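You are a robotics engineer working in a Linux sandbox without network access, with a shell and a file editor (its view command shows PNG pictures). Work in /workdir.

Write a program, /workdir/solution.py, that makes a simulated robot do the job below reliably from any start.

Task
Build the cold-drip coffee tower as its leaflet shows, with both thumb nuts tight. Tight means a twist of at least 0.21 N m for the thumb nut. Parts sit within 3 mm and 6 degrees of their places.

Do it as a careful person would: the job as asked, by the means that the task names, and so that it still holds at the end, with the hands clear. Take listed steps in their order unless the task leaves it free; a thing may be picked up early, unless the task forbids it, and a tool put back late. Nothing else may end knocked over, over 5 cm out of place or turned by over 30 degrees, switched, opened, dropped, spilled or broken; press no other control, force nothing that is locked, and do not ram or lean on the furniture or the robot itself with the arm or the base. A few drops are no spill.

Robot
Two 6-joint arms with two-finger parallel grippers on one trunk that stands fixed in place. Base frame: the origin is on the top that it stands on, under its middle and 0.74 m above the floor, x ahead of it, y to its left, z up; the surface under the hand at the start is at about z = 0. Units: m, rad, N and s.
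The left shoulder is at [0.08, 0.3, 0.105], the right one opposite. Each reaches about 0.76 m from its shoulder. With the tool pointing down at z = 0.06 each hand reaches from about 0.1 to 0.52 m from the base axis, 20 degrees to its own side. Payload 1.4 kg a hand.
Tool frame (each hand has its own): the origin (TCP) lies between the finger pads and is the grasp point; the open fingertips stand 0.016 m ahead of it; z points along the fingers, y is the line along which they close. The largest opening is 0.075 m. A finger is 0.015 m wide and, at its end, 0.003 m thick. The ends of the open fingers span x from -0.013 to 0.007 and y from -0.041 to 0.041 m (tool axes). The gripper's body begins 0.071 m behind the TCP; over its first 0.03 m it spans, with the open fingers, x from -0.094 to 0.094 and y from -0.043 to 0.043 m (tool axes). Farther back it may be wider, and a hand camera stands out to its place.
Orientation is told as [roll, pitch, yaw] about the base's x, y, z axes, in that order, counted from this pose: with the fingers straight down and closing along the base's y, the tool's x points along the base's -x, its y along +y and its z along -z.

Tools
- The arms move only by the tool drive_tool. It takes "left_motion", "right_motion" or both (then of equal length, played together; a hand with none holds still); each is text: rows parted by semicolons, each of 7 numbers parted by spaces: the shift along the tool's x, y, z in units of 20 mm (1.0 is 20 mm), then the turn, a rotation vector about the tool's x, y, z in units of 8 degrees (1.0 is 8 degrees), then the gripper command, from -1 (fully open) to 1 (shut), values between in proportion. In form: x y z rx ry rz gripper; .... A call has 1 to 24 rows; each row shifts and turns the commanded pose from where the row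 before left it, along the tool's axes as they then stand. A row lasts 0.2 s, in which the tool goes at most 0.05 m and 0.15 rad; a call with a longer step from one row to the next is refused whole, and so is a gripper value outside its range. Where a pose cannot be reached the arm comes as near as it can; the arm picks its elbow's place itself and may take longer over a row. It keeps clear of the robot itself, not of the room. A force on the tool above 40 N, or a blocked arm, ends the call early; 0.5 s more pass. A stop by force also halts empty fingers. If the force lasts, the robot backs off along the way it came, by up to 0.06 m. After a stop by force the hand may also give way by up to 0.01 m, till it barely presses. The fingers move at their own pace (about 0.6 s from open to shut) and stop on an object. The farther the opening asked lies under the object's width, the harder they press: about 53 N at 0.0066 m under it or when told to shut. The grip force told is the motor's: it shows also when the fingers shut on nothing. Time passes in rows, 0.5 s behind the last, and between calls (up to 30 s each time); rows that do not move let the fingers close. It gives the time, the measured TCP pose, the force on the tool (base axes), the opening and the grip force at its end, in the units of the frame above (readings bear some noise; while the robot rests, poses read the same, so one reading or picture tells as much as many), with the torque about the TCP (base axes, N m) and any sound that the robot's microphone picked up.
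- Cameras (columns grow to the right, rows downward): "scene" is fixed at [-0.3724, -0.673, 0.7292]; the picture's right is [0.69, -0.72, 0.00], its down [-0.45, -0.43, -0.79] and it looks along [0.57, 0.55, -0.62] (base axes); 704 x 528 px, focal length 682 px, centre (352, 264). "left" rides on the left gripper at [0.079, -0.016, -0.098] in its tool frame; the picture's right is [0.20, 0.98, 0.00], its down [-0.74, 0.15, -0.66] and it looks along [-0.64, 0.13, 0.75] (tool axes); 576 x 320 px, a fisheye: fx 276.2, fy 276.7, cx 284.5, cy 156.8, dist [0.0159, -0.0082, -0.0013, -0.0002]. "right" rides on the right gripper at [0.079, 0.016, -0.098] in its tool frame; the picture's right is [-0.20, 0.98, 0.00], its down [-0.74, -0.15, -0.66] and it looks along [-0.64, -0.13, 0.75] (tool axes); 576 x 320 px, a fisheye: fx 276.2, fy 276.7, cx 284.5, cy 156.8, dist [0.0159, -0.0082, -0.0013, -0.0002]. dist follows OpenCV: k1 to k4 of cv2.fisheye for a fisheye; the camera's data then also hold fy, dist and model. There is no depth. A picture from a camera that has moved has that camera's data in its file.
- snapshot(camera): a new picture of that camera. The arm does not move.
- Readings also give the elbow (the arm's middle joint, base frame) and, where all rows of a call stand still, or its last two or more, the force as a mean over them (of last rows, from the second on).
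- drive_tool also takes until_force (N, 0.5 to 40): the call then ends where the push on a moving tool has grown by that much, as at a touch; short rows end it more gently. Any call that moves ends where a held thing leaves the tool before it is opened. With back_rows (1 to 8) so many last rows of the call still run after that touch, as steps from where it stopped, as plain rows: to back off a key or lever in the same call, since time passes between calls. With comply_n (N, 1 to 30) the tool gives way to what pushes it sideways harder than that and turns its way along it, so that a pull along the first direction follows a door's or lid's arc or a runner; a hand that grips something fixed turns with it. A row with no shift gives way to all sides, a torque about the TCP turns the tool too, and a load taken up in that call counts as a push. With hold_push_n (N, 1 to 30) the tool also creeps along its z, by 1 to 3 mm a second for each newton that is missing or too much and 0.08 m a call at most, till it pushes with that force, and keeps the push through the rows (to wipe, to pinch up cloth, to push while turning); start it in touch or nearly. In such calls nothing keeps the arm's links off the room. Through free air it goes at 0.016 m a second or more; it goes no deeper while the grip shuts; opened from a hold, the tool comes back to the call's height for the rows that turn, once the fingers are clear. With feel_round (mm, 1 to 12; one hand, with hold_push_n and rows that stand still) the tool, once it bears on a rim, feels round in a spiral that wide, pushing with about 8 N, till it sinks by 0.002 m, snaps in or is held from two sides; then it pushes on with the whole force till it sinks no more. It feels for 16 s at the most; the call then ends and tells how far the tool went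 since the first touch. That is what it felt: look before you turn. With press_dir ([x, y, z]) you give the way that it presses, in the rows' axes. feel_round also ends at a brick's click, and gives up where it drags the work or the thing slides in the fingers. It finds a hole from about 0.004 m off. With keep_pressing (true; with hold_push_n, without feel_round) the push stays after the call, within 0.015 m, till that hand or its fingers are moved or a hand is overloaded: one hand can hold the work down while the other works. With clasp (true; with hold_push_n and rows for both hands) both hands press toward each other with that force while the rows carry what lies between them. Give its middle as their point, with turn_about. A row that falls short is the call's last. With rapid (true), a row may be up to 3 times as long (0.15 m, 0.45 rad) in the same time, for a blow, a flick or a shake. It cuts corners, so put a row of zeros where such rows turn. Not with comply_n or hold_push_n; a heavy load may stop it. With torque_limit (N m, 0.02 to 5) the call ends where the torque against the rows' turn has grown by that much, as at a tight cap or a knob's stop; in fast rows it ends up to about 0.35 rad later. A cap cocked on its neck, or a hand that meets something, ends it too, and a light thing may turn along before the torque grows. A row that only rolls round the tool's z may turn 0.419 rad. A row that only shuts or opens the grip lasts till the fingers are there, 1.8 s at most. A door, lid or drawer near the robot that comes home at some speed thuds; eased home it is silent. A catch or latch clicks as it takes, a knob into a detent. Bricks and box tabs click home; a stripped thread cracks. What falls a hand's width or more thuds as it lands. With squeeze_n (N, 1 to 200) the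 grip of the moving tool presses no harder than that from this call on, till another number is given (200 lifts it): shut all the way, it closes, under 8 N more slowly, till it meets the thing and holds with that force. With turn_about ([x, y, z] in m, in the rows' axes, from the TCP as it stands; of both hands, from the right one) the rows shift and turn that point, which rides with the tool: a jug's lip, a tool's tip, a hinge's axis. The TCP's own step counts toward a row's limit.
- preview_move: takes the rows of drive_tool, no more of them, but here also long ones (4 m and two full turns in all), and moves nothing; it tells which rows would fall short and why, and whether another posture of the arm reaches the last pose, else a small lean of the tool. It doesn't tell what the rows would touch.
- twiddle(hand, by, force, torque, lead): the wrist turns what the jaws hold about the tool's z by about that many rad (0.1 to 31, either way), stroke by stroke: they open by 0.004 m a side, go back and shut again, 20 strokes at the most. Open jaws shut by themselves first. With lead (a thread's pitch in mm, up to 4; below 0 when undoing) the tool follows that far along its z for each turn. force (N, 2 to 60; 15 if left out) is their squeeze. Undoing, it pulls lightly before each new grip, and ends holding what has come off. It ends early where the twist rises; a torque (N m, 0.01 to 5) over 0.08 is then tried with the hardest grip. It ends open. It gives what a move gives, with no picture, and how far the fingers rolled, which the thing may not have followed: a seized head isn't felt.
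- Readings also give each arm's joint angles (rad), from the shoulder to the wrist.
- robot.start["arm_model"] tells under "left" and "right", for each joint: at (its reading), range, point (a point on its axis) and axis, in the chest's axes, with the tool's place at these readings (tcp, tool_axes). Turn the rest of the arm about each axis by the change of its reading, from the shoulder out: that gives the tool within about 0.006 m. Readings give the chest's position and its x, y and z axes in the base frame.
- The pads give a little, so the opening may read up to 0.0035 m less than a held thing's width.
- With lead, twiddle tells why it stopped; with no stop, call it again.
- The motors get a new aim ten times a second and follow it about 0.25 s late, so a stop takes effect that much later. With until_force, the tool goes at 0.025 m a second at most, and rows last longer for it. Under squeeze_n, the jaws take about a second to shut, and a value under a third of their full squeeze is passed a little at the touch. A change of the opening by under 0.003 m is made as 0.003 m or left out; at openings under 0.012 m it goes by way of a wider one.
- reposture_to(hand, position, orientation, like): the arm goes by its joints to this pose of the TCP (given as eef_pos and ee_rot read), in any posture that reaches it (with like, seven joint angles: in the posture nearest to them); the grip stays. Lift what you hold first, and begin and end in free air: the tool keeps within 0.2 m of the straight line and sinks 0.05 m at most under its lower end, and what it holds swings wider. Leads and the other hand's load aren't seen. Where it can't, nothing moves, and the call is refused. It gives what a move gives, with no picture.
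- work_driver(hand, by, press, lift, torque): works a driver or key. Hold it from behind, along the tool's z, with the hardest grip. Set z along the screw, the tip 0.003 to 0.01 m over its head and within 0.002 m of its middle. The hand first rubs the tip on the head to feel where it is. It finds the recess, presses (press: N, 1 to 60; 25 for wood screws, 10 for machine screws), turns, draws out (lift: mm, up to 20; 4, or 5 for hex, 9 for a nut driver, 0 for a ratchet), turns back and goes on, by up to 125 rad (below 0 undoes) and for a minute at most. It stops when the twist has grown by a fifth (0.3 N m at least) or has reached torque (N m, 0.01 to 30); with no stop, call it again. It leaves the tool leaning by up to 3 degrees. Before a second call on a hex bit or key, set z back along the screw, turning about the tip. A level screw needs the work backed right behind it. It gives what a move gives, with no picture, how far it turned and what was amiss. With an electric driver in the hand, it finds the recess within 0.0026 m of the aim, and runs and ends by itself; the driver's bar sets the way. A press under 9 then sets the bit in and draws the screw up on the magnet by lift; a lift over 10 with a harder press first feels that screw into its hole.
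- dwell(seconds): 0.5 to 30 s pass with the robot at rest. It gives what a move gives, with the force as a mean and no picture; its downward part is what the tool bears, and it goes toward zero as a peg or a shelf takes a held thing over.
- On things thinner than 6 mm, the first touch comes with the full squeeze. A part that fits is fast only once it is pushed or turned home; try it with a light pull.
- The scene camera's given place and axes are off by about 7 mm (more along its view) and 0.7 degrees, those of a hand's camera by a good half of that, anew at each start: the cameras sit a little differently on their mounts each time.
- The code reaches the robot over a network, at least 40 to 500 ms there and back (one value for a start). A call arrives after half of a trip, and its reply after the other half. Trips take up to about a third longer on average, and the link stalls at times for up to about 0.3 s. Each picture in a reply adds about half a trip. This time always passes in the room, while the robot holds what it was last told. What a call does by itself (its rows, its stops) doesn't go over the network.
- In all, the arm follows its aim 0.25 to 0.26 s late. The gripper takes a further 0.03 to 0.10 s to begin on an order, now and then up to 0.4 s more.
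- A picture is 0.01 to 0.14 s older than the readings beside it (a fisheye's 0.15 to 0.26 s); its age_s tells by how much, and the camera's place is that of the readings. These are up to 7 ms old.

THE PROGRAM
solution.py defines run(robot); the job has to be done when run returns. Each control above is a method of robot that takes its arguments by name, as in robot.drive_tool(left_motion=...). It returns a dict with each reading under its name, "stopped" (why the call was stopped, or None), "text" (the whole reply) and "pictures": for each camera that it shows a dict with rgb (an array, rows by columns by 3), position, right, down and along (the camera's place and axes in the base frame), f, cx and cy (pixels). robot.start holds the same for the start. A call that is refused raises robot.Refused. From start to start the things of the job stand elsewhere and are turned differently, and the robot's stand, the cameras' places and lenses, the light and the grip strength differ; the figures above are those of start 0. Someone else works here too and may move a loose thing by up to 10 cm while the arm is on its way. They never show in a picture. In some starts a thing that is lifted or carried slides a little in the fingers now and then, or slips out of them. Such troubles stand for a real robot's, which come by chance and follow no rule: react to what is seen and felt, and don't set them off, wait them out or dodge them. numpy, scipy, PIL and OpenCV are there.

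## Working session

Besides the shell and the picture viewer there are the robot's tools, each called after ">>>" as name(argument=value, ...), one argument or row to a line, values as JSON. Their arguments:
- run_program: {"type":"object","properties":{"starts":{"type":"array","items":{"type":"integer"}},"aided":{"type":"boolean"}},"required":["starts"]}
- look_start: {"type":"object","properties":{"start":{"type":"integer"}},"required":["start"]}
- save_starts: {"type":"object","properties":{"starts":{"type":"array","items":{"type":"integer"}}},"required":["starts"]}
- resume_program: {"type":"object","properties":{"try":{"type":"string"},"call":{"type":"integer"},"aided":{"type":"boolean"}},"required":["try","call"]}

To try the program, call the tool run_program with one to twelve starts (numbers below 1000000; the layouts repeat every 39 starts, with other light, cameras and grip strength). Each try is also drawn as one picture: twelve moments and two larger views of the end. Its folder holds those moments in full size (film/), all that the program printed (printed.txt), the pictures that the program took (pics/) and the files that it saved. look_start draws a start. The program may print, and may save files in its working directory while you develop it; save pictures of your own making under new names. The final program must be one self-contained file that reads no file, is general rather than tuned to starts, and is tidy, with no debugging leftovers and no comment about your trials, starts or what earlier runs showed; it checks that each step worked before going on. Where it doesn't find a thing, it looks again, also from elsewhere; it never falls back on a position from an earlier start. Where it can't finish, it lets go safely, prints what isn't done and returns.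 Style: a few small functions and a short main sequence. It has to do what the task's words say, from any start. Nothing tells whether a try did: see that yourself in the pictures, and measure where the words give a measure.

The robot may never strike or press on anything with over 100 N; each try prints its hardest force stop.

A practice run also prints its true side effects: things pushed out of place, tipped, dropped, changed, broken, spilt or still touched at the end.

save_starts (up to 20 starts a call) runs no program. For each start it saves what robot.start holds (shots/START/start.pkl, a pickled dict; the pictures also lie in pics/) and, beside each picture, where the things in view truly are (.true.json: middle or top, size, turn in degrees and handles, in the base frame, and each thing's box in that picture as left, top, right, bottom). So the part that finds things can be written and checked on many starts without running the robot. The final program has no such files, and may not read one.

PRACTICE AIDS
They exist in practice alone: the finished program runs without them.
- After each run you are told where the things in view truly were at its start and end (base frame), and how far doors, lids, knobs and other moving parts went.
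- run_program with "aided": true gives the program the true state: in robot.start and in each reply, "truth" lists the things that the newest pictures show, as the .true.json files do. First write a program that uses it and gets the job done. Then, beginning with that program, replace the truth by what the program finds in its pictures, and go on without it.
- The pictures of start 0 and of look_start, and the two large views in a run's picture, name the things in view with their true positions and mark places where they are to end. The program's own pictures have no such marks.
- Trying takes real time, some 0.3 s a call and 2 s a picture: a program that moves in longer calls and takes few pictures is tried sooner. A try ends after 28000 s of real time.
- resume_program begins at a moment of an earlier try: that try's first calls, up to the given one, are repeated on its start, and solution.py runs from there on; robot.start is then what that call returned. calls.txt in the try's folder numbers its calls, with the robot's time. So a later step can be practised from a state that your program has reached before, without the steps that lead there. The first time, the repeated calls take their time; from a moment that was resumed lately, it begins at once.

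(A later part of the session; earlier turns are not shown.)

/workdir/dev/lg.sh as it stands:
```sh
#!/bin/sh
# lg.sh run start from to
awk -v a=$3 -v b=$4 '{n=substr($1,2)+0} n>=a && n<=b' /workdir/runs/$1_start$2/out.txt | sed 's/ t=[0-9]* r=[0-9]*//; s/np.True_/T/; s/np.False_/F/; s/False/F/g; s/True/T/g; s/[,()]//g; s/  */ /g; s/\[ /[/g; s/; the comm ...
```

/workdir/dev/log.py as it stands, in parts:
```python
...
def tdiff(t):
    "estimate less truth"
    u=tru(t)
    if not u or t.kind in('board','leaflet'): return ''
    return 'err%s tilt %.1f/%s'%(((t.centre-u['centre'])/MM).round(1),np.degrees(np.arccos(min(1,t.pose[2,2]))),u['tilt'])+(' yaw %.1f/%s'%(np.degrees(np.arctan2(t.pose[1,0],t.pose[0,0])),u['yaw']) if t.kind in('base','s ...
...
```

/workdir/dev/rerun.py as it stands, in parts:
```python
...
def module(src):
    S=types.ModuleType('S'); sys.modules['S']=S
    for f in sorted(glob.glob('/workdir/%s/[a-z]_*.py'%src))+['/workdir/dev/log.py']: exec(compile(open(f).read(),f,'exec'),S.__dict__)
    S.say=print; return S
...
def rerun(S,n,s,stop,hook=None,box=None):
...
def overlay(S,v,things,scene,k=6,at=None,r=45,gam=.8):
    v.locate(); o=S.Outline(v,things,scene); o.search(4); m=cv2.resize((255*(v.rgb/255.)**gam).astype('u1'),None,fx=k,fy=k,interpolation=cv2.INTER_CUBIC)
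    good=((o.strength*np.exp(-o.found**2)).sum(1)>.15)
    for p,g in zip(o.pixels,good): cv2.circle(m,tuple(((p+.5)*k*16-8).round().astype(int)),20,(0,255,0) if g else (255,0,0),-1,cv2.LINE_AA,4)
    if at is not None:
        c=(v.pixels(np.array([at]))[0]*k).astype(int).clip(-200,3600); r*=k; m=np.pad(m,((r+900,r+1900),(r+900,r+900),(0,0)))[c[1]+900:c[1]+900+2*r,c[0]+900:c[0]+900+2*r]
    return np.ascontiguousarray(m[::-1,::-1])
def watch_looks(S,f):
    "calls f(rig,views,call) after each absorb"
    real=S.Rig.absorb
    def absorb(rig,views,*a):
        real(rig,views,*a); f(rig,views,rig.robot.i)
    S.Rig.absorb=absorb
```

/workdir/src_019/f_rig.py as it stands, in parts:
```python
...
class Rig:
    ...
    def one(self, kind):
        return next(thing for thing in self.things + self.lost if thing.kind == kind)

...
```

>>> run_program(
  starts=[78,83,85,86,88,89,90,91,92,93,96],
  aided=true,
)

```text
start 78: the program ran to its end; ended at 1815 s after 1089 calls; force stops 0; side effects: none; picture: runs/019_start78/film.png
truly, at the start (base frame, m): tower base middle [0.348, -0.119, 0.12], turned -98.0 degrees; coffee carafe middle [0.433, 0.224, 0.043], turned 56.0 degrees; spacer tube middle [0.223, -0.311, 0.05], turned -90.0 degrees; spacer tube middle [0.288, -0.311, 0.05], turned -90.0 degrees; spacer tube middle [0.223, -0.371, 0.05], turned -90.0 degrees; spacer tube middle [0.288, -0.371, 0.05], turned -90.0 degrees; tower shelf middle [0.161, 0.088, 0.015], turned 65.0 degrees; tower shelf middle [0.305, 0.119, 0.015], turned -90.0 degrees; grounds cylinder middle [0.19, -0.133, 0.037], turned 173.0 degrees; coffee strainer middle [0.245, 0.249, 0.033], turned 80.0 degrees; water flask middle [0.475, -0.162, 0.05], turned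 -31.0 degrees; flask lid middle [0.367, -0.435, 0.025], turned -104.0 degrees; thumb nut middle [0.165, -0.503, 0.017], turned -111.0 degrees; thumb nut middle [0.393, -0.266, 0.017], turned 155.0 degrees; blue work board middle [0.322, -0.141, 0.016], turned -90.0 degrees; coffee tower leaflet middle [0.603, 0.17, 0.133], turned -90.0 degrees
truly, at the end (base frame, m): tower base middle [0.348, -0.119, 0.12], turned -98.0 degrees; coffee carafe middle [0.347, -0.118, 0.069], turned 25.0 degrees; spacer tube middle [0.338, -0.193, 0.076], turned -59.0 degrees; spacer tube middle [0.359, -0.044, 0.076], turned -61.0 degrees; spacer tube middle [0.36, -0.044, 0.166], turned 19.0 degrees; spacer tube middle [0.337, -0.192, 0.166], turned -125.0 degrees; tower shelf middle [0.348, -0.118, 0.211], turned 82.0 degrees; tower shelf middle [0.349, -0.119, 0.121], turned -98.0 degrees; grounds cylinder middle [0.347, -0.119, 0.137], turned -142.0 degrees; coffee strainer middle [0.348, -0.118, 0.153], turned -7.0 degrees; water flask middle [0.347, -0.119, 0.234], turned -75.0 degrees; flask lid middle [0.347, -0.119, 0.281], turned 14.0 degrees; thumb nut middle [0.359, -0.045, 0.223], turned -50.0 degrees; thumb nut middle [0.337, -0.193, 0.223], turned 77.0 degrees
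The tower is built.

start 83: the program ran to its end; ended at 796 s after 356 calls; force stops 0; side effects: dripper strainer is still touched; picture: runs/019_start83/film.png
truly, at the start (base frame, m): tower base middle [0.25, -0.06, 0.12], turned -90.0 degrees; coffee carafe middle [0.375, 0.021, 0.043], turned 41.0 degrees; spacer tube middle [0.25, -0.23, 0.05], turned -90.0 degrees; spacer tube middle [0.185, -0.29, 0.05], turned -90.0 degrees; spacer tube middle [0.25, -0.29, 0.05], turned -90.0 degrees; tower shelf middle [0.116, -0.012, 0.014], turned 100.0 degrees; tower shelf middle [0.27, 0.2, 0.015], turned -90.0 degrees; grounds cylinder middle [0.37, 0.21, 0.037], turned -90.0 degrees; coffee strainer middle [0.125, 0.159, 0.033], turned 176.0 degrees; water flask middle [0.459, -0.335, 0.04], turned -98.0 degrees; flask lid middle [0.355, -0.405, 0.025], turned 82.0 degrees; thumb nut middle [0.289, -0.216, 0.017], turned -174.0 degrees; thumb nut middle [0.197, -0.413, 0.017], turned 35.0 degrees; coffee tower leaflet middle [0.553, 0.22, 0.133], turned -90.0 degrees; blue work board middle [0.285, -0.06, 0.016], turned -90.0 degrees
truly, at the end (base frame, m): tower base middle [0.25, -0.06, 0.12], turned -90.0 degrees; coffee carafe middle [0.249, -0.061, 0.069], turned 145.0 degrees; spacer tube middle [0.25, 0.014, 0.076], turned -124.0 degrees; spacer tube middle [0.251, -0.135, 0.076], turned -69.0 degrees; spacer tube middle [0.185, -0.29, 0.05], turned -90.0 degrees; spacer tube middle [0.25, -0.29, 0.05], turned -90.0 degrees; tower shelf middle [0.116, -0.012, 0.014], turned 100.0 degrees; tower shelf middle [0.249, -0.06, 0.121], turned -90.0 degrees; grounds cylinder middle [0.25, -0.06, 0.137], turned -87.0 degrees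; coffee strainer middle [0.201, -0.684, 0.184], turned -17.0 degrees; water flask middle [0.459, -0.335, 0.04], turned -98.0 degrees; flask lid middle [0.355, -0.405, 0.025], turned 82.0 degrees; thumb nut middle [0.197, -0.413, 0.017], turned 35.0 degrees
Setback at the strainer: a pose is out of reach.
Setback at the strainer: the strainer is not where it was.
Setback at the strainer: no clear way for the left arm.
Setback at the strainer: no clear way for the left arm.
Setback at the strainer: no clear way for the left arm.
Setback at the strainer: no clear way for the left arm.
Setback at the strainer: no clear way for the left arm.
Setback at the strainer: no clear way for the left arm.
Setback at the strainer: no clear way for the left arm.
Setback at the strainer: no clear way for the left arm.
Setback at the strainer: no clear way for the left arm.
Setback at the strainer: no clear way for the left arm.
Setback at the strainer: no clear way for the left arm.
Setback at the strainer: no clear way for the left arm.
Giving up: too many setbacks at the strainer.
The left arm stays where it is: no clear way for the left arm.
Not done: strainer, tube, tube, shelf, nut, nut, flask, lid.

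start 85: the program ran to its end; ended at 3601 s after 1498 calls; force stops 0; side effects: none; picture: runs/019_start85/film.png
truly, at the start (base frame, m): tower base middle [0.3, -0.11, 0.12], turned -90.0 degrees; coffee carafe middle [0.415, -0.046, 0.043], turned 139.0 degrees; spacer tube middle [0.235, -0.28, 0.05], turned -90.0 degrees; spacer tube middle [0.3, -0.28, 0.05], turned -90.0 degrees; spacer tube middle [0.235, -0.34, 0.05], turned -90.0 degrees; spacer tube middle [0.3, -0.34, 0.05], turned -90.0 degrees; tower shelf middle [0.161, 0.006, 0.013], turned -83.0 degrees; tower shelf middle [0.292, 0.096, 0.015], turned 89.0 degrees; grounds cylinder middle [0.424, 0.26, 0.037], turned -26.0 degrees; coffee strainer middle [0.308, 0.307, 0.033], turned -173.0 degrees; water flask middle [0.416, -0.395, 0.05], turned 31.0 degrees; flask lid middle [0.507, -0.27, 0.023], turned 77.0 degrees; thumb nut middle [0.447, -0.163, 0.017], turned 93.0 degrees; thumb nut middle [0.185, -0.242, 0.017], turned 86.0 degrees; blue work board middle [0.335, -0.11, 0.016], turned -90.0 degrees; coffee tower leaflet middle [0.603, 0.17, 0.133], turned -90.0 degrees
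truly, at the end (base frame, m): tower base middle [0.3, -0.11, 0.12], turned -90.0 degrees; coffee carafe middle [0.299, -0.109, 0.069], turned 16.0 degrees; spacer tube middle [0.299, -0.185, 0.076], turned -52.0 degrees; spacer tube middle [0.3, -0.035, 0.076], turned -51.0 degrees; spacer tube middle [0.3, -0.034, 0.166], turned 147.0 degrees; spacer tube middle [0.3, -0.184, 0.166], turned -10.0 degrees; tower shelf middle [0.299, -0.11, 0.121], turned -90.0 degrees; tower shelf middle [0.3, -0.11, 0.211], turned 90.0 degrees; grounds cylinder middle [0.299, -0.11, 0.137], turned -150.0 degrees; coffee strainer middle [0.299, -0.111, 0.153], turned 162.0 degrees; water flask middle [0.416, -0.395, 0.05], turned 31.0 degrees; flask lid middle [0.509, -0.27, 0.022], turned 77.0 degrees; thumb nut middle [0.299, -0.185, 0.223], turned 55.0 degrees; thumb nut middle [0.185, -0.242, 0.017], turned 86.0 degrees; blue work board middle [0.335, -0.11, 0.016], turned -90.0 degrees
Setback at the shelf: the shelf is not where it was.
Setback at the tube: the tube did not go in.
Setback at the nut: no way to take the nut.
Setback at the nut: no way to take the nut.
Setback at the nut: no way to take the nut.
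Setback at the nut: no way to take the nut.
Setback at the nut: no way to take the nut.
Setback at the nut: no way to take the nut.
Setback at the nut: no way to take the nut.
Setback at the nut: no way to take the nut.
Setback at the nut: no way to take the nut.
Setback at the nut: no way to take the nut.
Setback at the nut: no way to take the nut.
Setback at the nut: no way to take the nut.
CRASH

start 86: the program ran to its end; ended at 2328 s after 1089 calls; force stops 0; side effects: none; picture: runs/019_start86/film.png
truly, at the start (base frame, m): tower base middle [0.272, -0.126, 0.12], turned -52.0 degrees; coffee carafe middle [0.393, 0.114, 0.043], turned 81.0 degrees; spacer tube middle [0.235, -0.28, 0.05], turned -90.0 degrees; spacer tube middle [0.3, -0.28, 0.05], turned -90.0 degrees; spacer tube middle [0.235, -0.34, 0.05], turned -90.0 degrees; spacer tube middle [0.3, -0.34, 0.05], turned -90.0 degrees; tower shelf middle [0.162, 0.086, 0.014], turned -13.0 degrees; tower shelf middle [0.288, 0.264, 0.015], turned 41.0 degrees; grounds cylinder middle [0.44, -0.111, 0.037], turned 138.0 degrees; coffee strainer middle [0.448, 0.28, 0.033], turned 149.0 degrees; water flask middle [0.226, -0.48, 0.05], turned -178.0 degrees; flask lid middle [0.411, -0.381, 0.025], turned -141.0 degrees; thumb nut middle [0.445, -0.488, 0.017], turned -123.0 degrees; thumb nut middle [0.432, -0.185, 0.017], turned -2.0 degrees; blue work board middle [0.335, -0.11, 0.016], turned -90.0 degrees; coffee tower leaflet middle [0.603, 0.17, 0.133], turned -90.0 degrees
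truly, at the end (base frame, m): tower base middle [0.271, -0.126, 0.12], turned -52.0 degrees; coffee carafe middle [0.272, -0.125, 0.069], turned -104.0 degrees; spacer tube middle [0.226, -0.067, 0.076], turned -156.0 degrees; spacer tube middle [0.318, -0.186, 0.076], turned -141.0 degrees; spacer tube middle [0.317, -0.185, 0.166], turned -8.0 degrees; spacer tube middle [0.225, -0.066, 0.166], turned -97.0 degrees; tower shelf middle [0.271, -0.126, 0.211], turned -53.0 degrees; tower shelf middle [0.271, -0.125, 0.121], turned -52.0 degrees; grounds cylinder middle [0.27, -0.125, 0.137], turned 148.0 degrees; coffee strainer middle [0.27, -0.126, 0.153], turned 128.0 degrees; water flask middle [0.27, -0.126, 0.234], turned -151.0 degrees; flask lid middle [0.27, -0.126, 0.281], turned -85.0 degrees; thumb nut middle [0.226, -0.066, 0.223], turned -117.0 degrees; thumb nut middle [0.317, -0.185, 0.223], turned -51.0 degrees
Setback at the flask: a pose was out of reach.
The tower is built.

start 88: the program ran to its end; ended at 1849 s after 1068 calls; force stops 0; side effects: none; picture: runs/019_start88/film.png
truly, at the start (base frame, m): tower base middle [0.305, -0.088, 0.12], turned -73.0 degrees; coffee carafe middle [0.429, 0.086, 0.043], turned -16.0 degrees; spacer tube middle [0.202, -0.234, 0.05], turned -93.0 degrees; spacer tube middle [0.267, -0.237, 0.05], turned -93.0 degrees; spacer tube middle [0.199, -0.294, 0.05], turned -93.0 degrees; spacer tube middle [0.264, -0.297, 0.05], turned -93.0 degrees; tower shelf middle [0.207, 0.197, 0.015], turned -93.0 degrees; tower shelf middle [0.307, 0.192, 0.015], turned -93.0 degrees; grounds cylinder middle [0.169, 0.057, 0.037], turned -150.0 degrees; coffee strainer middle [0.418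, 0.211, 0.033], turned 116.0 degrees; water flask middle [0.167, -0.447, 0.05], turned -14.0 degrees; flask lid middle [0.455, -0.118, 0.025], turned 100.0 degrees; thumb nut middle [0.293, -0.363, 0.017], turned 13.0 degrees; thumb nut middle [0.438, -0.382, 0.017], turned -95.0 degrees; coffee tower leaflet middle [0.603, 0.17, 0.133], turned -90.0 degrees; blue work board middle [0.31, -0.069, 0.016], turned -93.0 degrees
truly, at the end (base frame, m): tower base middle [0.305, -0.088, 0.12], turned -73.0 degrees; coffee carafe middle [0.304, -0.089, 0.069], turned 18.0 degrees; spacer tube middle [0.283, -0.016, 0.076], turned -88.0 degrees; spacer tube middle [0.326, -0.16, 0.076], turned -73.0 degrees; spacer tube middle [0.327, -0.16, 0.166], turned -29.0 degrees; spacer tube middle [0.282, -0.017, 0.166], turned -5.0 degrees; tower shelf middle [0.304, -0.088, 0.211], turned -73.0 degrees; tower shelf middle [0.304, -0.088, 0.121], turned -73.0 degrees; grounds cylinder middle [0.304, -0.088, 0.137], turned -65.0 degrees; coffee strainer middle [0.304, -0.089, 0.153], turned 25.0 degrees; water flask middle [0.304, -0.09, 0.234], turned -9.0 degrees; flask lid middle [0.304, -0.089, 0.281], turned 38.0 degrees; thumb nut middle [0.326, -0.16, 0.223], turned 93.0 degrees; thumb nut middle [0.283, -0.016, 0.223], turned -73.0 degrees
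Not done: flask.

start 89: the program ran to its end; ended at 2243 s after 1254 calls; force stops 0; side effects: none; picture: runs/019_start89/film.png
truly, at the start (base frame, m): tower base middle [0.228, 0.108, 0.12], turned -82.0 degrees; coffee carafe middle [0.494, 0.066, 0.04], turned -134.0 degrees; spacer tube middle [0.213, -0.068, 0.05], turned -91.0 degrees; spacer tube middle [0.278, -0.069, 0.05], turned -91.0 degrees; spacer tube middle [0.212, -0.128, 0.05], turned -91.0 degrees; spacer tube middle [0.277, -0.129, 0.05], turned -91.0 degrees; tower shelf middle [0.174, 0.433, 0.015], turned -102.0 degrees; tower shelf middle [0.314, 0.395, 0.015], turned 85.0 degrees; grounds cylinder middle [0.448, 0.284, 0.037], turned -5.0 degrees; coffee strainer middle [0.339, 0.202, 0.033], turned 11.0 degrees; water flask middle [0.393, -0.09, 0.051], turned -91.0 degrees; flask lid middle [0.445, -0.184, 0.025], turned 161.0 degrees; thumb nut middle [0.164, -0.076, 0.017], turned -80.0 degrees; thumb nut middle [0.335, -0.068, 0.017], turned -13.0 degrees; coffee tower leaflet middle [0.603, 0.37, 0.133], turned -90.0 degrees; blue work board middle [0.316, 0.101, 0.016], turned -91.0 degrees
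truly, at the end (base frame, m): tower base middle [0.227, 0.108, 0.12], turned -83.0 degrees; coffee carafe middle [0.228, 0.108, 0.069], turned -128.0 degrees; spacer tube middle [0.237, 0.033, 0.076], turned -61.0 degrees; spacer tube middle [0.217, 0.183, 0.166], turned -138.0 degrees; spacer tube middle [0.237, 0.034, 0.166], turned -58.0 degrees; spacer tube middle [0.218, 0.182, 0.076], turned -105.0 degrees; tower shelf middle [0.227, 0.108, 0.211], turned 98.0 degrees; tower shelf middle [0.228, 0.108, 0.121], turned 97.0 degrees; grounds cylinder middle [0.227, 0.109, 0.137], turned -124.0 degrees; coffee strainer middle [0.228, 0.108, 0.153], turned -6.0 degrees; water flask middle [0.227, 0.108, 0.234], turned -136.0 degrees; flask lid middle [0.227, 0.107, 0.281], turned 173.0 degrees; thumb nut middle [0.237, 0.034, 0.223], turned -88.0 degrees; thumb nut middle [0.218, 0.183, 0.223], turned -79.0 degrees
Setback at the grounds: stopped in row 6 (left hand): the held thing left the tool; the commanded pose is now the measured one.
Setback at the grounds: no clear way for the right arm.
Not done: flask.

start 90: the program ran to its end; ended at 1939 s after 1128 calls; force stops 0; side effects: none; picture: runs/019_start90/film.png
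truly, at the start (base frame, m): tower base middle [0.3, -0.01, 0.12], turned -90.0 degrees; coffee carafe middle [0.453, 0.055, 0.043], turned -75.0 degrees; spacer tube middle [0.235, -0.18, 0.05], turned -90.0 degrees; spacer tube middle [0.3, -0.18, 0.05], turned -90.0 degrees; spacer tube middle [0.235, -0.24, 0.05], turned -90.0 degrees; spacer tube middle [0.3, -0.24, 0.05], turned -90.0 degrees; tower shelf middle [0.164, -0.05, 0.014], turned -78.0 degrees; tower shelf middle [0.228, 0.29, 0.015], turned -47.0 degrees; grounds cylinder middle [0.44, 0.316, 0.037], turned -112.0 degrees; coffee strainer middle [0.453, 0.403, 0.033], turned -23.0 degrees; water flask middle [0.419, -0.048, 0.05], turned -88.0 degrees; flask lid middle [0.231, -0.313, 0.025], turned -166.0 degrees; thumb nut middle [0.39, -0.369, 0.017], turned -97.0 degrees; thumb nut middle [0.341, -0.226, 0.017], turned -113.0 degrees; coffee tower leaflet middle [0.603, 0.27, 0.133], turned -90.0 degrees; blue work board middle [0.335, -0.01, 0.016], turned -90.0 degrees
truly, at the end (base frame, m): tower base middle [0.3, -0.009, 0.12], turned -90.0 degrees; coffee carafe middle [0.3, -0.008, 0.069], turned -4.0 degrees; spacer tube middle [0.3, -0.085, 0.076], turned -59.0 degrees; spacer tube middle [0.3, -0.084, 0.166], turned -33.0 degrees; spacer tube middle [0.301, 0.066, 0.076], turned -25.0 degrees; spacer tube middle [0.3, 0.066, 0.166], turned -63.0 degrees; tower shelf middle [0.3, -0.009, 0.121], turned -90.0 degrees; tower shelf middle [0.3, -0.009, 0.211], turned -90.0 degrees; grounds cylinder middle [0.299, -0.008, 0.137], turned 133.0 degrees; coffee strainer middle [0.3, -0.009, 0.153], turned -48.0 degrees; water flask middle [0.299, -0.009, 0.234], turned -158.0 degrees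; flask lid middle [0.299, -0.01, 0.281], turned -56.0 degrees; thumb nut middle [0.3, -0.084, 0.223], turned -67.0 degrees; thumb nut middle [0.3, 0.066, 0.223], turned -120.0 degrees
Setback at the shelf: the shelf did not go in.
Setback at the flask: the flask is not where it was.
Not done: flask.

start 91: the program ran to its end; ended at 2511 s after 1227 calls; force stops 1, the hardest at 50 N; side effects: none; picture: runs/019_start91/film.png
truly, at the start (base frame, m): tower base middle [0.255, -0.086, 0.12], turned -173.0 degrees; coffee carafe middle [0.442, 0.07, 0.043], turned -114.0 degrees; spacer tube middle [0.235, -0.28, 0.05], turned -90.0 degrees; spacer tube middle [0.3, -0.28, 0.05], turned -90.0 degrees; spacer tube middle [0.235, -0.34, 0.05], turned -90.0 degrees; spacer tube middle [0.3, -0.34, 0.05], turned -90.0 degrees; tower shelf middle [0.168, 0.128, 0.015], turned 68.0 degrees; tower shelf middle [0.32, 0.15, 0.015], turned -90.0 degrees; grounds cylinder middle [0.433, 0.234, 0.037], turned -77.0 degrees; coffee strainer middle [0.4, 0.336, 0.029], turned 69.0 degrees; water flask middle [0.402, -0.409, 0.05], turned -138.0 degrees; flask lid middle [0.486, -0.191, 0.025], turned -160.0 degrees; thumb nut middle [0.233, -0.499, 0.017], turned 52.0 degrees; thumb nut middle [0.467, -0.493, 0.017], turned -136.0 degrees; blue work board middle [0.335, -0.11, 0.016], turned -90.0 degrees; coffee tower leaflet middle [0.603, 0.17, 0.133], turned -90.0 degrees
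truly, at the end (base frame, m): tower base middle [0.255, -0.086, 0.12], turned -173.0 degrees; coffee carafe middle [0.254, -0.086, 0.069], turned -162.0 degrees; spacer tube middle [0.18, -0.096, 0.166], turned -120.0 degrees; spacer tube middle [0.33, -0.077, 0.076], turned -78.0 degrees; spacer tube middle [0.33, -0.077, 0.166], turned -3.0 degrees; spacer tube middle [0.181, -0.096, 0.076], turned -104.0 degrees; tower shelf middle [0.255, -0.086, 0.121], turned 7.0 degrees; tower shelf middle [0.255, -0.087, 0.211], turned -173.0 degrees; grounds cylinder middle [0.255, -0.086, 0.137], turned -170.0 degrees; coffee strainer middle [0.255, -0.087, 0.153], turned -29.0 degrees; water flask middle [0.254, -0.086, 0.234], turned -7.0 degrees; flask lid middle [0.254, -0.086, 0.281], turned -77.0 degrees; thumb nut middle [0.181, -0.095, 0.223], turned 93.0 degrees; thumb nut middle [0.33, -0.077, 0.223], turned 1.0 degrees
Setback at the carafe: a pose was out of reach.
Setback at the strainer: the strainer is not where it was.
Setback at the lid: stopped in row 13 (right hand): the force on the tool passed its limit at 50 N (the readings are from after the stop); the commanded pose is now the measured one.
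Setback at the grounds: a pose was out of reach.
The tower is built.

start 92: the program ran to its end; ended at 2086 s after 1021 calls; force stops 0; side effects: none; picture: runs/019_start92/film.png
truly, at the start (base frame, m): tower base middle [0.273, -0.043, 0.12], turned 174.0 degrees; coffee carafe middle [0.448, -0.01, 0.043], turned -58.0 degrees; spacer tube middle [0.235, -0.28, 0.05], turned -90.0 degrees; spacer tube middle [0.3, -0.28, 0.05], turned -90.0 degrees; spacer tube middle [0.235, -0.34, 0.05], turned -90.0 degrees; spacer tube middle [0.3, -0.34, 0.05], turned -90.0 degrees; tower shelf middle [0.165, 0.209, 0.014], turned -87.0 degrees; tower shelf middle [0.32, 0.15, 0.015], turned -90.0 degrees; grounds cylinder middle [0.419, 0.308, 0.037], turned -163.0 degrees; coffee strainer middle [0.461, 0.085, 0.033], turned 91.0 degrees; water flask middle [0.442, -0.182, 0.05], turned -99.0 degrees; flask lid middle [0.355, -0.417, 0.025], turned -30.0 degrees; thumb nut middle [0.471, -0.474, 0.017], turned 151.0 degrees; thumb nut middle [0.177, -0.157, 0.017], turned -71.0 degrees; blue work board middle [0.335, -0.11, 0.016], turned -90.0 degrees; coffee tower leaflet middle [0.603, 0.17, 0.133], turned -90.0 degrees
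truly, at the end (base frame, m): tower base middle [0.273, -0.043, 0.12], turned 174.0 degrees; coffee carafe middle [0.272, -0.043, 0.069], turned -122.0 degrees; spacer tube middle [0.347, -0.052, 0.076], turned -35.0 degrees; spacer tube middle [0.198, -0.035, 0.076], turned -109.0 degrees; spacer tube middle [0.348, -0.052, 0.166], turned 16.0 degrees; spacer tube middle [0.198, -0.035, 0.166], turned 66.0 degrees; tower shelf middle [0.272, -0.044, 0.121], turned -6.0 degrees; tower shelf middle [0.273, -0.043, 0.211], turned 174.0 degrees; grounds cylinder middle [0.272, -0.043, 0.137], turned -161.0 degrees; coffee strainer middle [0.272, -0.044, 0.153], turned 75.0 degrees; water flask middle [0.273, -0.043, 0.234], turned -54.0 degrees; flask lid middle [0.273, -0.043, 0.281], turned 92.0 degrees; thumb nut middle [0.347, -0.051, 0.223], turned 126.0 degrees; thumb nut middle [0.198, -0.035, 0.223], turned -94.0 degrees
The tower is built.

start 93: the program ran to its end; ended at 2029 s after 1153 calls; force stops 0; side effects: none; picture: runs/019_start93/film.png
truly, at the start (base frame, m): tower base middle [0.195, -0.1, 0.12], turned 110.0 degrees; coffee carafe middle [0.361, -0.063, 0.043], turned 72.0 degrees; spacer tube middle [0.211, -0.298, 0.05], turned -88.0 degrees; spacer tube middle [0.276, -0.296, 0.05], turned -88.0 degrees; spacer tube middle [0.213, -0.358, 0.05], turned -88.0 degrees; spacer tube middle [0.278, -0.356, 0.05], turned -88.0 degrees; tower shelf middle [0.165, 0.2, 0.015], turned 90.0 degrees; tower shelf middle [0.282, 0.134, 0.015], turned -88.0 degrees; grounds cylinder middle [0.284, 0.275, 0.037], turned -65.0 degrees; coffee strainer middle [0.397, 0.23, 0.033], turned 30.0 degrees; water flask middle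 [0.435, -0.168, 0.05], turned 24.0 degrees; flask lid middle [0.329, -0.522, 0.025], turned -118.0 degrees; thumb nut middle [0.281, -0.437, 0.017], turned 93.0 degrees; thumb nut middle [0.161, -0.483, 0.017], turned 43.0 degrees; blue work board middle [0.306, -0.125, 0.016], turned -88.0 degrees; coffee tower leaflet middle [0.603, 0.17, 0.133], turned -90.0 degrees
truly, at the end (base frame, m): tower base middle [0.194, -0.099, 0.12], turned 110.0 degrees; coffee carafe middle [0.193, -0.1, 0.069], turned -43.0 degrees; spacer tube middle [0.22, -0.17, 0.166], turned -103.0 degrees; spacer tube middle [0.168, -0.028, 0.076], turned -100.0 degrees; spacer tube middle [0.168, -0.03, 0.166], turned 28.0 degrees; spacer tube middle [0.22, -0.17, 0.076], turned -4.0 degrees; tower shelf middle [0.194, -0.1, 0.211], turned 110.0 degrees; tower shelf middle [0.194, -0.099, 0.121], turned -70.0 degrees; grounds cylinder middle [0.192, -0.099, 0.137], turned 178.0 degrees; coffee strainer middle [0.193, -0.1, 0.153], turned -49.0 degrees; water flask middle [0.194, -0.1, 0.234], turned -4.0 degrees; flask lid middle [0.194, -0.101, 0.281], turned -109.0 degrees; thumb nut middle [0.168, -0.029, 0.223], turned 127.0 degrees; thumb nut middle [0.219, -0.17, 0.223], turned 165.0 degrees
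Not done: flask.

start 96: the program ran to its end; ended at 1996 s after 1023 calls; force stops 0; side effects: none; picture: runs/019_start96/film.png
truly, at the start (base frame, m): tower base middle [0.289, -0.056, 0.12], turned -91.0 degrees; coffee carafe middle [0.167, -0.018, 0.043], turned -36.0 degrees; spacer tube middle [0.221, -0.225, 0.05], turned -91.0 degrees; spacer tube middle [0.286, -0.226, 0.05], turned -91.0 degrees; spacer tube middle [0.221, -0.285, 0.05], turned -91.0 degrees; spacer tube middle [0.286, -0.286, 0.05], turned -91.0 degrees; tower shelf middle [0.211, 0.188, 0.015], turned -86.0 degrees; tower shelf middle [0.312, 0.204, 0.015], turned -91.0 degrees; grounds cylinder middle [0.296, 0.352, 0.037], turned 13.0 degrees; coffee strainer middle [0.421, 0.13, 0.033], turned -143.0 degrees; water flask middle [0.325, -0.36, 0.05], turned -172.0 degrees; flask lid middle [0.476, -0.246, 0.025], turned -78.0 degrees; thumb nut middle [0.41, -0.456, 0.017], turned -16.0 degrees; thumb nut middle [0.41, -0.157, 0.017], turned -9.0 degrees; coffee tower leaflet middle [0.603, 0.22, 0.133], turned -90.0 degrees; blue work board middle [0.324, -0.056, 0.016], turned -91.0 degrees
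truly, at the end (base frame, m): tower base middle [0.289, -0.055, 0.12], turned -91.0 degrees; coffee carafe middle [0.287, -0.055, 0.069], turned -38.0 degrees; spacer tube middle [0.29, 0.02, 0.076], turned -124.0 degrees; spacer tube middle [0.288, -0.13, 0.076], turned -94.0 degrees; spacer tube middle [0.289, 0.02, 0.166], turned -62.0 degrees; spacer tube middle [0.288, -0.131, 0.166], turned 6.0 degrees; tower shelf middle [0.289, -0.055, 0.121], turned -90.0 degrees; tower shelf middle [0.289, -0.055, 0.211], turned -91.0 degrees; grounds cylinder middle [0.289, -0.055, 0.137], turned -83.0 degrees; coffee strainer middle [0.289, -0.056, 0.153], turned 119.0 degrees; water flask middle [0.289, -0.056, 0.234], turned 175.0 degrees; flask lid middle [0.289, -0.056, 0.281], turned -56.0 degrees; thumb nut middle [0.29, 0.02, 0.223], turned 10.0 degrees; thumb nut middle [0.288, -0.13, 0.223], turned -99.0 degrees
Setback at the tube: no clear way for the right arm.
The tower is built.
```

```bash
cd /workdir; export OMP_NUM_THREADS=1 OPENBLAS_NUM_THREADS=1; grep -h "CENTRE\|REVIEW" runs/019_start*/out.txt | sed 's/tube[^;]*; //g; s/shelf[^;]*; //g; s/nut[^;]*; //g; s/ t=[0-9]* r=[0-9]*//; s/  */ /g; s/\[ /[/g; s/None carafe//' | cut -c1-170; python dev/errs.py 019
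```

```text
[1009] REVIEW  [0.5 1.6 0.6] m0; grounds [1.1 -0.4 0.2] m0; strainer [1.9 0.1 0.5] m0; flask [0.7 0.2 0.6] m0; lid [0.5 -0.2 0.4] m0
[1009] CENTRE grounds [1.1 -0.4] true[1. 0.2] strainer [1.9 0.1] true[2. 0.4]
[1028] CENTRED grounds [0.2 0.2] true[-0.1 1. ] strainer [1. 0.8] true[1. 0.1]
[1047] REVIEW  [0.4 1. 0.4] m0; grounds [0.1 -0. 0.6] m0; strainer [1. 1. 0.3] m0; flask [0.9 0.3 0.8] m0; lid [0.6 -0.5 0.6] m0
[1047] CENTRE flask [0.9 0.3] true[1.1 0.3] lid [0.6 -0.5] true[1.3 -0.6]
[1065] CENTRED flask [0.2 1.2] true[-0. 1.] lid [-0.3 -0.6] true[0. 1.]
[1088] REVIEW  [0.5 0.9 0.4] m0; grounds [0.2 -0.4 0.5] m0; strainer [1. 1.2 0.4] m0; flask [0. 1. 0.5] m0; lid [-0.4 -0.3 0.3] m0
[1008] REVIEW  [-0.5 1.8 0.8] m0; grounds [-0.8 -1.4 0.5] m0; strainer [-0.2 -1.2 0. ] m0; flask [-0.3 0.3 0.4] m0; lid [0.2 0.2 0.1] m0
[1008] CENTRE grounds [-0.8 -1.4] true[-1.3 -1.6] strainer [-0.2 -1.2] true[0.1 -1.5]
[1028] CENTRED grounds [-1.7 -0.6] true[-1.4 -0.2] strainer [-0.2 -1.1] true[-0.7 -0.9]
[1045] REVIEW  [-0.4 1.8 0.8] m0; grounds [-1.5 -0.4 0.9] m0; strainer [-0.9 -0.6 -0.1] m0; flask [0.1 -0.3 0.6] m0; lid [0.2 0.1 0.3] m0
[1045] CENTRE flask [0.1 -0.3] true[0. -0.2] lid [0.2 0.1] true[0. -0.3]
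[1087] REVIEW  [-0.2 1.8 0.7] m0; grounds [-1.5 -0.4 0.5] m0; strainer [-1.1 0. 0.1] m0; flask [-0.6 -0.4 0.5] m0; lid [0. -0.5 0.3] m0
[995] REVIEW  [0.8 -1.3 0.9] m0; grounds [-0.3 0.5 0.6] m0; strainer [0.7 0.3 0.2] m0; flask [0.6 -0.7 0.5] m0; lid [-0.3 -0.1 0.5] m0
[995] CENTRE grounds [-0.3 0.5] true[-0.3 -1. ] strainer [0.7 0.3] true[1. -0.3]
[1012] CENTRED grounds [-0.3 -0.3] true[-0.3 -1. ] strainer [0.4 -0.5] true[0.6 -1.2]
[1031] REVIEW  [0.9 -1.1 0.7] m0; grounds [-0.3 -0.1 0.5] m0; strainer [0.3 -0.4 0.2] m0; flask [0.7 -0.6 0.5] m0; lid [-0.3 0.2 0.4] m0
[1031] CENTRE flask [0.7 -0.6] true[0.6 -1.3] lid [-0.3 0.2] true[-0.4 -1. ]
[1047] CENTRED flask [-1.9 0.8] true[1.5 -1.5] lid [-0.5 0.3] true[0.5 -1.3]
[1067] REVIEW  [0.9 -0.8 0.7] m0; grounds [-0.4 0.2 0.5] m0; strainer [0.3 -0.1 0.3] m0; flask [0.7 0.5 3.6] m0; lid [0. 0. 0.6] m0
[1147] REVIEW  [0.6 -0.2 1. ] m0; grounds [-0.7 0. 0.9] m0; strainer [0.5 0.6 0.2] m0; flask [0.7 -1. 0.5] m0; lid [0.3 -0.7 0.2] m0
[1147] CENTRE grounds [-0.7 0. ] true[-1. 0.2] strainer [0.5 0.6] true[0.2 1.1]
[1170] REVIEW  [0.5 -0. 0.9] m0; grounds [-0.8 0.5 0.9] m0; strainer [0.1 0.2 0.5] m0; flask [0.6 -0.8 0.5] m0; lid [0.7 -1.6 0.6] m0
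[1170] CENTRE flask [0.6 -0.8] true[-0.2 -0.6] lid [0.7 -1.6] true[-0.2 -0.5]
[1193] CENTRED flask [1.5 -0.9] true[0.9 -0.1] lid [1.6 -0.4] true[1.9 -0.2]
[1214] REVIEW  [0.6 0. 0.9] m0; grounds [-0.7 0.5 0.9] m0; strainer [0.3 -0. 0.5] m0; flask [1.5 -0.8 0.4] m0; lid [2.1 -0.9 0.7] m0
[1214] CENTRE flask [1.5 -0.8] true[0.9 0. ] lid [2.1 -0.9] true[1.9 -0. ]
[1233] CENTRED flask [-1.2 0.4] true[-0.1 0.1] lid [0.6 -0.3] true[0.8 0. ]
[1252] REVIEW  [0.6 -0. 0.7] m0; grounds [-0.6 0.5 0.7] m0; strainer [0.3 -0.4 0.5] m0; flask [0.5 0.4 4.1] m0; lid [0.7 -0.3 0.5] m0
[1047] REVIEW  [1. 0.9 0.7] m0; grounds [1.4 -2.3 0.9] m0; strainer [-0.1 -2.7 -0.3] m1; flask [0.1 1.2 0.6] m0; lid [-1. 0.8 0.4] m0
[1047] CENTRE grounds [1.4 -2.3] true[1. -1.9] strainer [-0.1 -2.7] true[-1. -2.9]
[1069] CENTRED grounds [1.5 -0.6] true[1. 1.] strainer [0.3 0.6] true[-0. 0.]
[1088] REVIEW  [0.9 0.2 0.6] m0; grounds [1.4 -0.5 0.8] m0; strainer [0.2 0.6 0.5] m0; flask [-0. 1.2 0.7] m0; lid [-0.8 0.8 0.5] m0
[1088] CENTRE flask [-0. 1.2] true[-0. 1.1] lid [-0.8 0.8] true[-1.1 1.1]
[1106] CENTRED flask [-1.6 -0.6] true[0.1 1. ] lid [-0.9 0.5] true[-0.9 1. ]
[1125] REVIEW  [0.8 0.3 0.6] m0; grounds [1.4 0.1 0.8] m0; strainer [0.3 0.3 0.6] m0; flask [-0.2 -0.5 3.3] m0; lid [-0.9 0.5 0.2] m0
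[1144] REVIEW  [-1.2 0.5 1. ] m0; grounds [0.8 1.4 1. ] m0; strainer [1.2 0.3 0.2] m0; flask [-1.1 -1.6 0.8] m0; lid [-1.7 -0.8 0.9] m0
[1144] CENTRE grounds [0.8 1.4] true[0.2 2. ] strainer [1.2 0.3] true[0.1 1. ]
[1187] REVIEW  [-1. 0.6 0.9] m0; grounds [0.1 1. 1.2] m0; strainer [0.3 1.3 0.4] m0; flask [-1.4 -1.4 0.9] m0; lid [-1.6 -0.9 0.8] m0
[1187] CENTRE flask [-1.4 -1.4] true[-1.2 -1.8] lid [-1.6 -0.9] true[-1.2 -0.8]
[1207] CENTRED flask [0.5 -2.4] true[-1.2 0.4] lid [-0.2 -0.6] true[-1.3 0.5]
[1225] REVIEW  [-1. 0.6 0.9] m0; grounds [0. 0.5 1. ] m0; strainer [-0.2 0.1 0.5] m0; flask [-0.9 -2.1 2.4] m0; lid [-0.7 -0.1 0.6] m0
[940] REVIEW  [-1.2 0.6 1.1] m0; grounds [0.3 -1.1 1.1] m0; strainer [0.6 -1.4 0.2] m0; flask [-0.7 -0.7 0.8] m0; lid [-1. -0.7 0.8] m0
[940] CENTRE grounds [0.3 -1.1] true[0.1 -1. ] strainer [0.6 -1.4] true[0.2 -2. ]
[961] CENTRED grounds [0. -1.7] true[-1. -0.1] strainer [-0.3 -0.4] true[-0.9 -1.2]
[980] REVIEW  [-1.2 0.3 0.9] m0; grounds [-0.3 -0.9 1.3] m0; strainer [-0.3 -0.5 0.7] m0; flask [-0.8 -0.9 0.9] m0; lid [-1.1 -1. 0.8] m0
[980] CENTRE flask [-0.8 -0.9] true[-1.1 -1.4] lid [-1.1 -1. ] true[-1.2 -1.5]
[998] CENTRED flask [-0.4 0.3] true[-0.4 -0.4] lid [-0.7 0.2] true[-0.5 -0.6]
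[1019] REVIEW  [-1. 0.5 0.9] m0; grounds [-0.4 -0.3 1.3] m0; strainer [-0.2 -1. 0.8] m0; flask [-0.3 0.1 0.9] m0; lid [-0.6 0.3 0.7] m0
[1071] REVIEW  [-0.3 -1.6 0.8] m0; grounds [1. -0.2 0.5] m0; strainer [1. 0.4 -0.3] m0; flask [0.4 -0.1 0.4] m0; lid [0.1 -1. 0.1] m0
[1071] CENTRE grounds [1. -0.2] true[1.5 -1.7] strainer [1. 0.4] true[1.9 -0.8]
[1090] CENTRED grounds [-0.7 -0.8] true[-0.7 -1.9] strainer [1. 0.4] true[0.6 -1.4]
[1112] REVIEW  [-0.4 -1.2 0.7] m0; grounds [-0.7 -1.1 0.9] m0; strainer [-0.8 2.3 0.1] m0; flask [0.1 -0.1 0.4] m0; lid [0.2 -0.9 0.2] m0
[1112] CENTRE flask [0.1 -0.1] true[0.9 -0.6] lid [0.2 -0.9] true[0.5 -1.6]
[1130] CENTRED flask [-0.3 2.6] true[1.1 -0.7] lid [0.6 -0.3] true[2.2 -1.2]
[1151] REVIEW  [-0.4 -1.3 0.8] m0; grounds [-0.7 -0.5 0.9] m0; strainer [-0.3 1.1 0.1] m0; flask [0.5 2.2 3.1] m0; lid [0.8 -0. 0.1] m0
[940] REVIEW  [0. -1.9 0.9] m0; grounds [-0.6 0.3 0.4] m0; strainer [-0. -0.3 0.1] m0; flask [0.9 0.1 0.4] m0; lid [0.7 0.1 0.3] m0
[940] CENTRE grounds [-0.6 0.3] true[-1. -1.] strainer [-0. -0.3] true[-0. 0.]
[959] CENTRED grounds [0.2 0.4] true[-0. 0.] strainer [0.5 -0.6] true[0.9 0. ]
[981] REVIEW  [0.1 -1.7 0.7] m0; grounds [0.3 0.7 0.5] m0; strainer [0.7 -0.2 0.7] m0; flask [1.2 0.2 0.5] m0; lid [0.5 0. 0.2] m0
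[981] CENTRE flask [1.2 0.2] true[0.9 -0.2] lid [0.5 0. ] true[0.9 -0.2]
[999] CENTRED flask [0.2 0.2] true[0.9 -0.1] lid [-0. 0.2] true[0.9 -0.1]
[1020] REVIEW  [0.1 -1.5 0.7] m0; grounds [0.1 0.8 0.4] m0; strainer [0.6 -0.3 0.5] m0; flask [1.4 -0.6 1.2] m0; lid [0.4 0.2 0.1] m0
start78  cara 1.4/0 grou 1.0/0 stra 1.0/0 flas 1.0/0 lid 1.0/0 | base tilt 0 0 jumps []
start83  cara 1.4/0 grou 0.0/0 stra 399.9/49 flas 345.4/0 lid 360.6/0 | base tilt 0 0 jumps []
start85  cara 1.4/0 grou 1.0/0 stra 1.4/0 flas 307.7/0 lid 263.2/21 | base tilt 0 0 jumps []
start86  cara 1.4/0 grou 1.4/0 stra 1.0/0 flas 1.0/0 lid 1.0/0 | base tilt 0 0 jumps []
start88  cara 1.4/0 grou 1.0/0 stra 1.4/0 flas 2.2/0 lid 1.4/0 | base tilt 0 0 jumps []
start89  cara 1.0/0 grou 1.0/0 stra 1.0/0 flas 0.0/0 lid 1.0/0 | base tilt 0 0 jumps []
start90  cara 1.0/0 grou 1.4/0 stra 0.0/0 flas 1.0/0 lid 1.4/0 | base tilt 0 0 jumps []
start91  cara 1.0/0 grou 0.0/0 stra 1.0/0 flas 1.0/0 lid 2.8/1 | base tilt 0 0 jumps []
start92  cara 1.0/0 grou 1.0/0 stra 1.4/0 flas 0.0/0 lid 0.0/0 | base tilt 0 0 jumps []
start93  cara 1.4/0 grou 2.0/0 stra 1.4/0 flas 1.0/0 lid 2.0/0 | base tilt 0 0 jumps []
start96  cara 2.0/0 grou 0.0/0 stra 1.0/0 flas 1.0/0 lid 1.0/0 | base tilt 0 0 jumps []
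```

```bash
cd /workdir; grep -n "CHECKPOINT 5" runs/019_start83/out.txt; dev/lg.sh 019 83 255 360 170 | grep -v 'RECOVER' | tail -62
```

```text
162:[257 t=507 r=1347] CHECKPOINT 5 cpu 118 MB 335
[257] look lr grounds 167/0.69 err[6.5 1.6 1.8] tilt 0.7/0 | at [0.8 0.5 99.5] lean [-0.6 -0.5] | base 338/0.71 err[6.3 2.1 1.8] tilt 0.2/0 yaw -89.8/-90.0
[257] DONE mount grounds setbacks 0 err[6.5 1.6 1.8] tilt 0.7/0 [0.8 0.5 99.5]
[257] CHECKPOINT 5 cpu 118 MB 335
[257] TAKE strainer right cost 2.1 at [3.6316 1.3218 47.9215] t 25
[260] grip l 4.0 -> 3.8 0.0
[261] grip r 63.4 -> 63.7 0.1
[263] look r strainer 40/0.42 err[5.2 2.4 1.2] tilt 0.0/0
[265] look r strainer 64/0.46 err[4.3 2. 1.1] tilt 0.1/0
[266] slide miss [-2. -0.5 -0.3] F [2.0 4.8 2.1]
[267] creep 1 miss [[-0.4 -0.6 -0.7]]
[268] look r strainer 63/0.49 err[4.5 2.1 1. ] tilt 0.1/0
[269] slide miss [-1.6 -0.1 0.2] F [-0.2 0.5 2.0]
[273] creep 4 miss [[-0.1 1.0 0.9]]
[274] look r strainer 63/0.55 err[4.6 2.2 1.1] tilt 0.1/0
[275] grip r 0.0 -> 42.9 57.1
[276] slide miss [0.9 -3. -4.4] F [-0.2 -0.2 -4.9]
[277] look r strainer 71/0.42 err[-5.3 12.7 -20.6] tilt 27.3/1
[277] PRINT Setback at the strainer: a pose is out of reach. 
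[278] SET DOWN
[285] look r strainer 121/0.62 err[5.9 2.3 -0. ] tilt 15.8/27
[286] slide miss [9.3 22.2 2.2] F [-3.7 -11.6 -0.3]
[286] RELEASE off [5.6 28.7 1.6 6.1 -0.9 -0.4]
[287] grip r 63.4 -> 64.0 0.0
[290] look lr strainer 99/0.07 err[-11.6 -25.4 1.9] tilt 0.4/0 MISS strainer 14 99/0.07
[290] LOSE strainer 14.358081145206508 np.int6499 np.float640.07052398568491865 err[-11.6 -25.4 1.9] tilt 0.4/0
[290] PRINT Setback at the strainer: the strainer is not where it was. 
[293] grip r 4.0 -> 44.2 57.1
[344] STOCK lost [] board 0.61 ; leaflet 0.49? ; base 0.69 err[6.1 1.6 1.6] tilt 0.1/0 yaw -89.7/-90.0; shelf 0.70 err[6.4 1.2 1.4] tilt 0.3/0 yaw -89.6/-90.0; shelf 0.68
[344] INSPECT strainer err[-118.1 1042.6 -125.7] tilt 7.7/15
[344] PRINT Setback at the strainer: no clear way for the left arm. 
[345] INSPECT strainer err[-118.1 1045.6 -126.7] tilt 7.7/16
[345] PRINT Setback at the strainer: no clear way for the left arm. 
[346] INSPECT strainer err[-118.1 1045.6 -126.7] tilt 7.7/16
[346] PRINT Setback at the strainer: no clear way for the left arm. 
[347] INSPECT strainer err[-118.1 1045.6 -126.7] tilt 7.7/16
[347] PRINT Setback at the strainer: no clear way for the left arm. 
[348] INSPECT strainer err[-118.1 1046.6 -126.7] tilt 7.7/16
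[348] PRINT Setback at the strainer: no clear way for the left arm. 
[349] INSPECT strainer err[-118.1 1046.6 -126.7] tilt 7.7/16
[349] PRINT Setback at the strainer: no clear way for the left arm. 
[350] INSPECT strainer err[-118.1 1046.6 -127.7] tilt 7.7/16
[350] PRINT Setback at the strainer: no clear way for the left arm. 
[351] INSPECT strainer err[-118.1 1046.6 -127.7] tilt 7.7/16
[351] PRINT Setback at the strainer: no clear way for the left arm. 
[352] INSPECT strainer err[-118.1 1046.6 -127.7] tilt 7.7/16
[352] PRINT Setback at the strainer: no clear way for the left arm. 
[353] INSPECT strainer err[-118.1 1047.6 -127.7] tilt 7.7/16
[353] PRINT Setback at the strainer: no clear way for the left arm. 
[354] INSPECT strainer err[-118.1 1047.6 -127.7] tilt 7.7/16
[354] PRINT Setback at the strainer: no clear way for the left arm. 
[355] INSPECT strainer err[-118.1 1047.6 -127.7] tilt 7.7/16
[355] PRINT Setback at the strainer: no clear way for the left arm. 
[355] PRINT Giving up: too many setbacks at the strainer. 
[356] PRINT The left arm stays where it is: no clear way for the left arm. 
[356] PRINT Not done: strainer tube tube shelf nut nut flask lid. 
```

```bash
cd /workdir; export OMP_NUM_THREADS=1 OPENBLAS_NUM_THREADS=1; cat dev/view.py | head -30; cat > /tmp/t3.py <<'EOF'
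import sys,time; sys.path.insert(0,'/workdir/dev')
from rerun import *
S=module('src_019'); ims=[]
def f(rig,views,i):
    if i in (274,277,285,290):
        t=rig.one('strainer')
        for v in views: ims.append(overlay(S,v,[t],rig.things+rig.fixed,k=4,at=t.centre,r=70))
watch_looks(S,f)
G=S.Guess; init=G.__init__
def gi(s,*a,**k):
    init(s,*a,**k)
    if 276<S.L.i<278 and s.support>.33: print('%.2f %.2f'%(s.support,1e4*s.area),S.tdiff(s.thing))
G.__init__=gi
rig,F=rerun(S,19,83,292)
cv2.imwrite('/tmp/a.png',np.vstack([np.hstack(ims[:3]),np.hstack((ims[3:]+ims)[:3])])[...,::-1])
EOF
python /tmp/t3.py | cut -c1-150
```

```text
import pickle,sys,glob,numpy as np,cv2
def folder(n,s=None): return sorted(glob.glob('/workdir/runs/%03d_%s'%(n,'*' if s is None else 'start%d'%s)))[0]
def load(n,s=None):
    d=folder(n,s); log=pickle.load(open(d+'/log.pkl','rb'))
    for i,e in enumerate(log):
        for c,p in e[2].get('pictures',{}).items(): p['rgb']=cv2.imread(d+('/v%04d.png'%i if i else '/s_%s.png'%c))[...,::-1].copy()
    return log
def shots(log):
    out=[];r=log[0][2]
    for i,e in enumerate(log):
        if 'left_eef_pos' in e[2]: r=e[2]
        if e[0]=='snapshot': c=e[1]['camera']; out.append(dict(i=i,cam=c,pic=e[2]['pictures'][c],r=r,truth=e[2].get('truth'),cmd=e[3]))
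    return out
def sheet(ims,cols,scale=1,path='/tmp/m.png',labels=None):
    ims=[cv2.resize(np.ascontiguousarray(m),None,fx=scale,fy=scale,interpolation=cv2.INTER_CUBIC if scale>1 else cv2.INTER_AREA) for m in ims]
    H=max(m.shape[0] for m in ims);W=max(m.shape[1] for m in ims)
    S=np.zeros((H*(-(-len(ims)//cols)),W*cols,3),np.uint8)
    for i,m in enumerate(ims):
        if m.ndim==2: m=np.dstack([m]*3)
        if labels is not None: cv2.putText(m,str(labels[i]),(3,16),0,.55,(255,255,0),2)
        S[i//cols*H:i//cols*H+m.shape[0],i%cols*W:i%cols*W+m.shape[1]]=m
    cv2.imwrite(path,S[...,::-1])
0.34 4.90 err[ -5.   12.5 -20.9] tilt 27.2/1
Setback at the strainer: a pose is out of reach.
Setback at the strainer: the strainer is not where it was.
```

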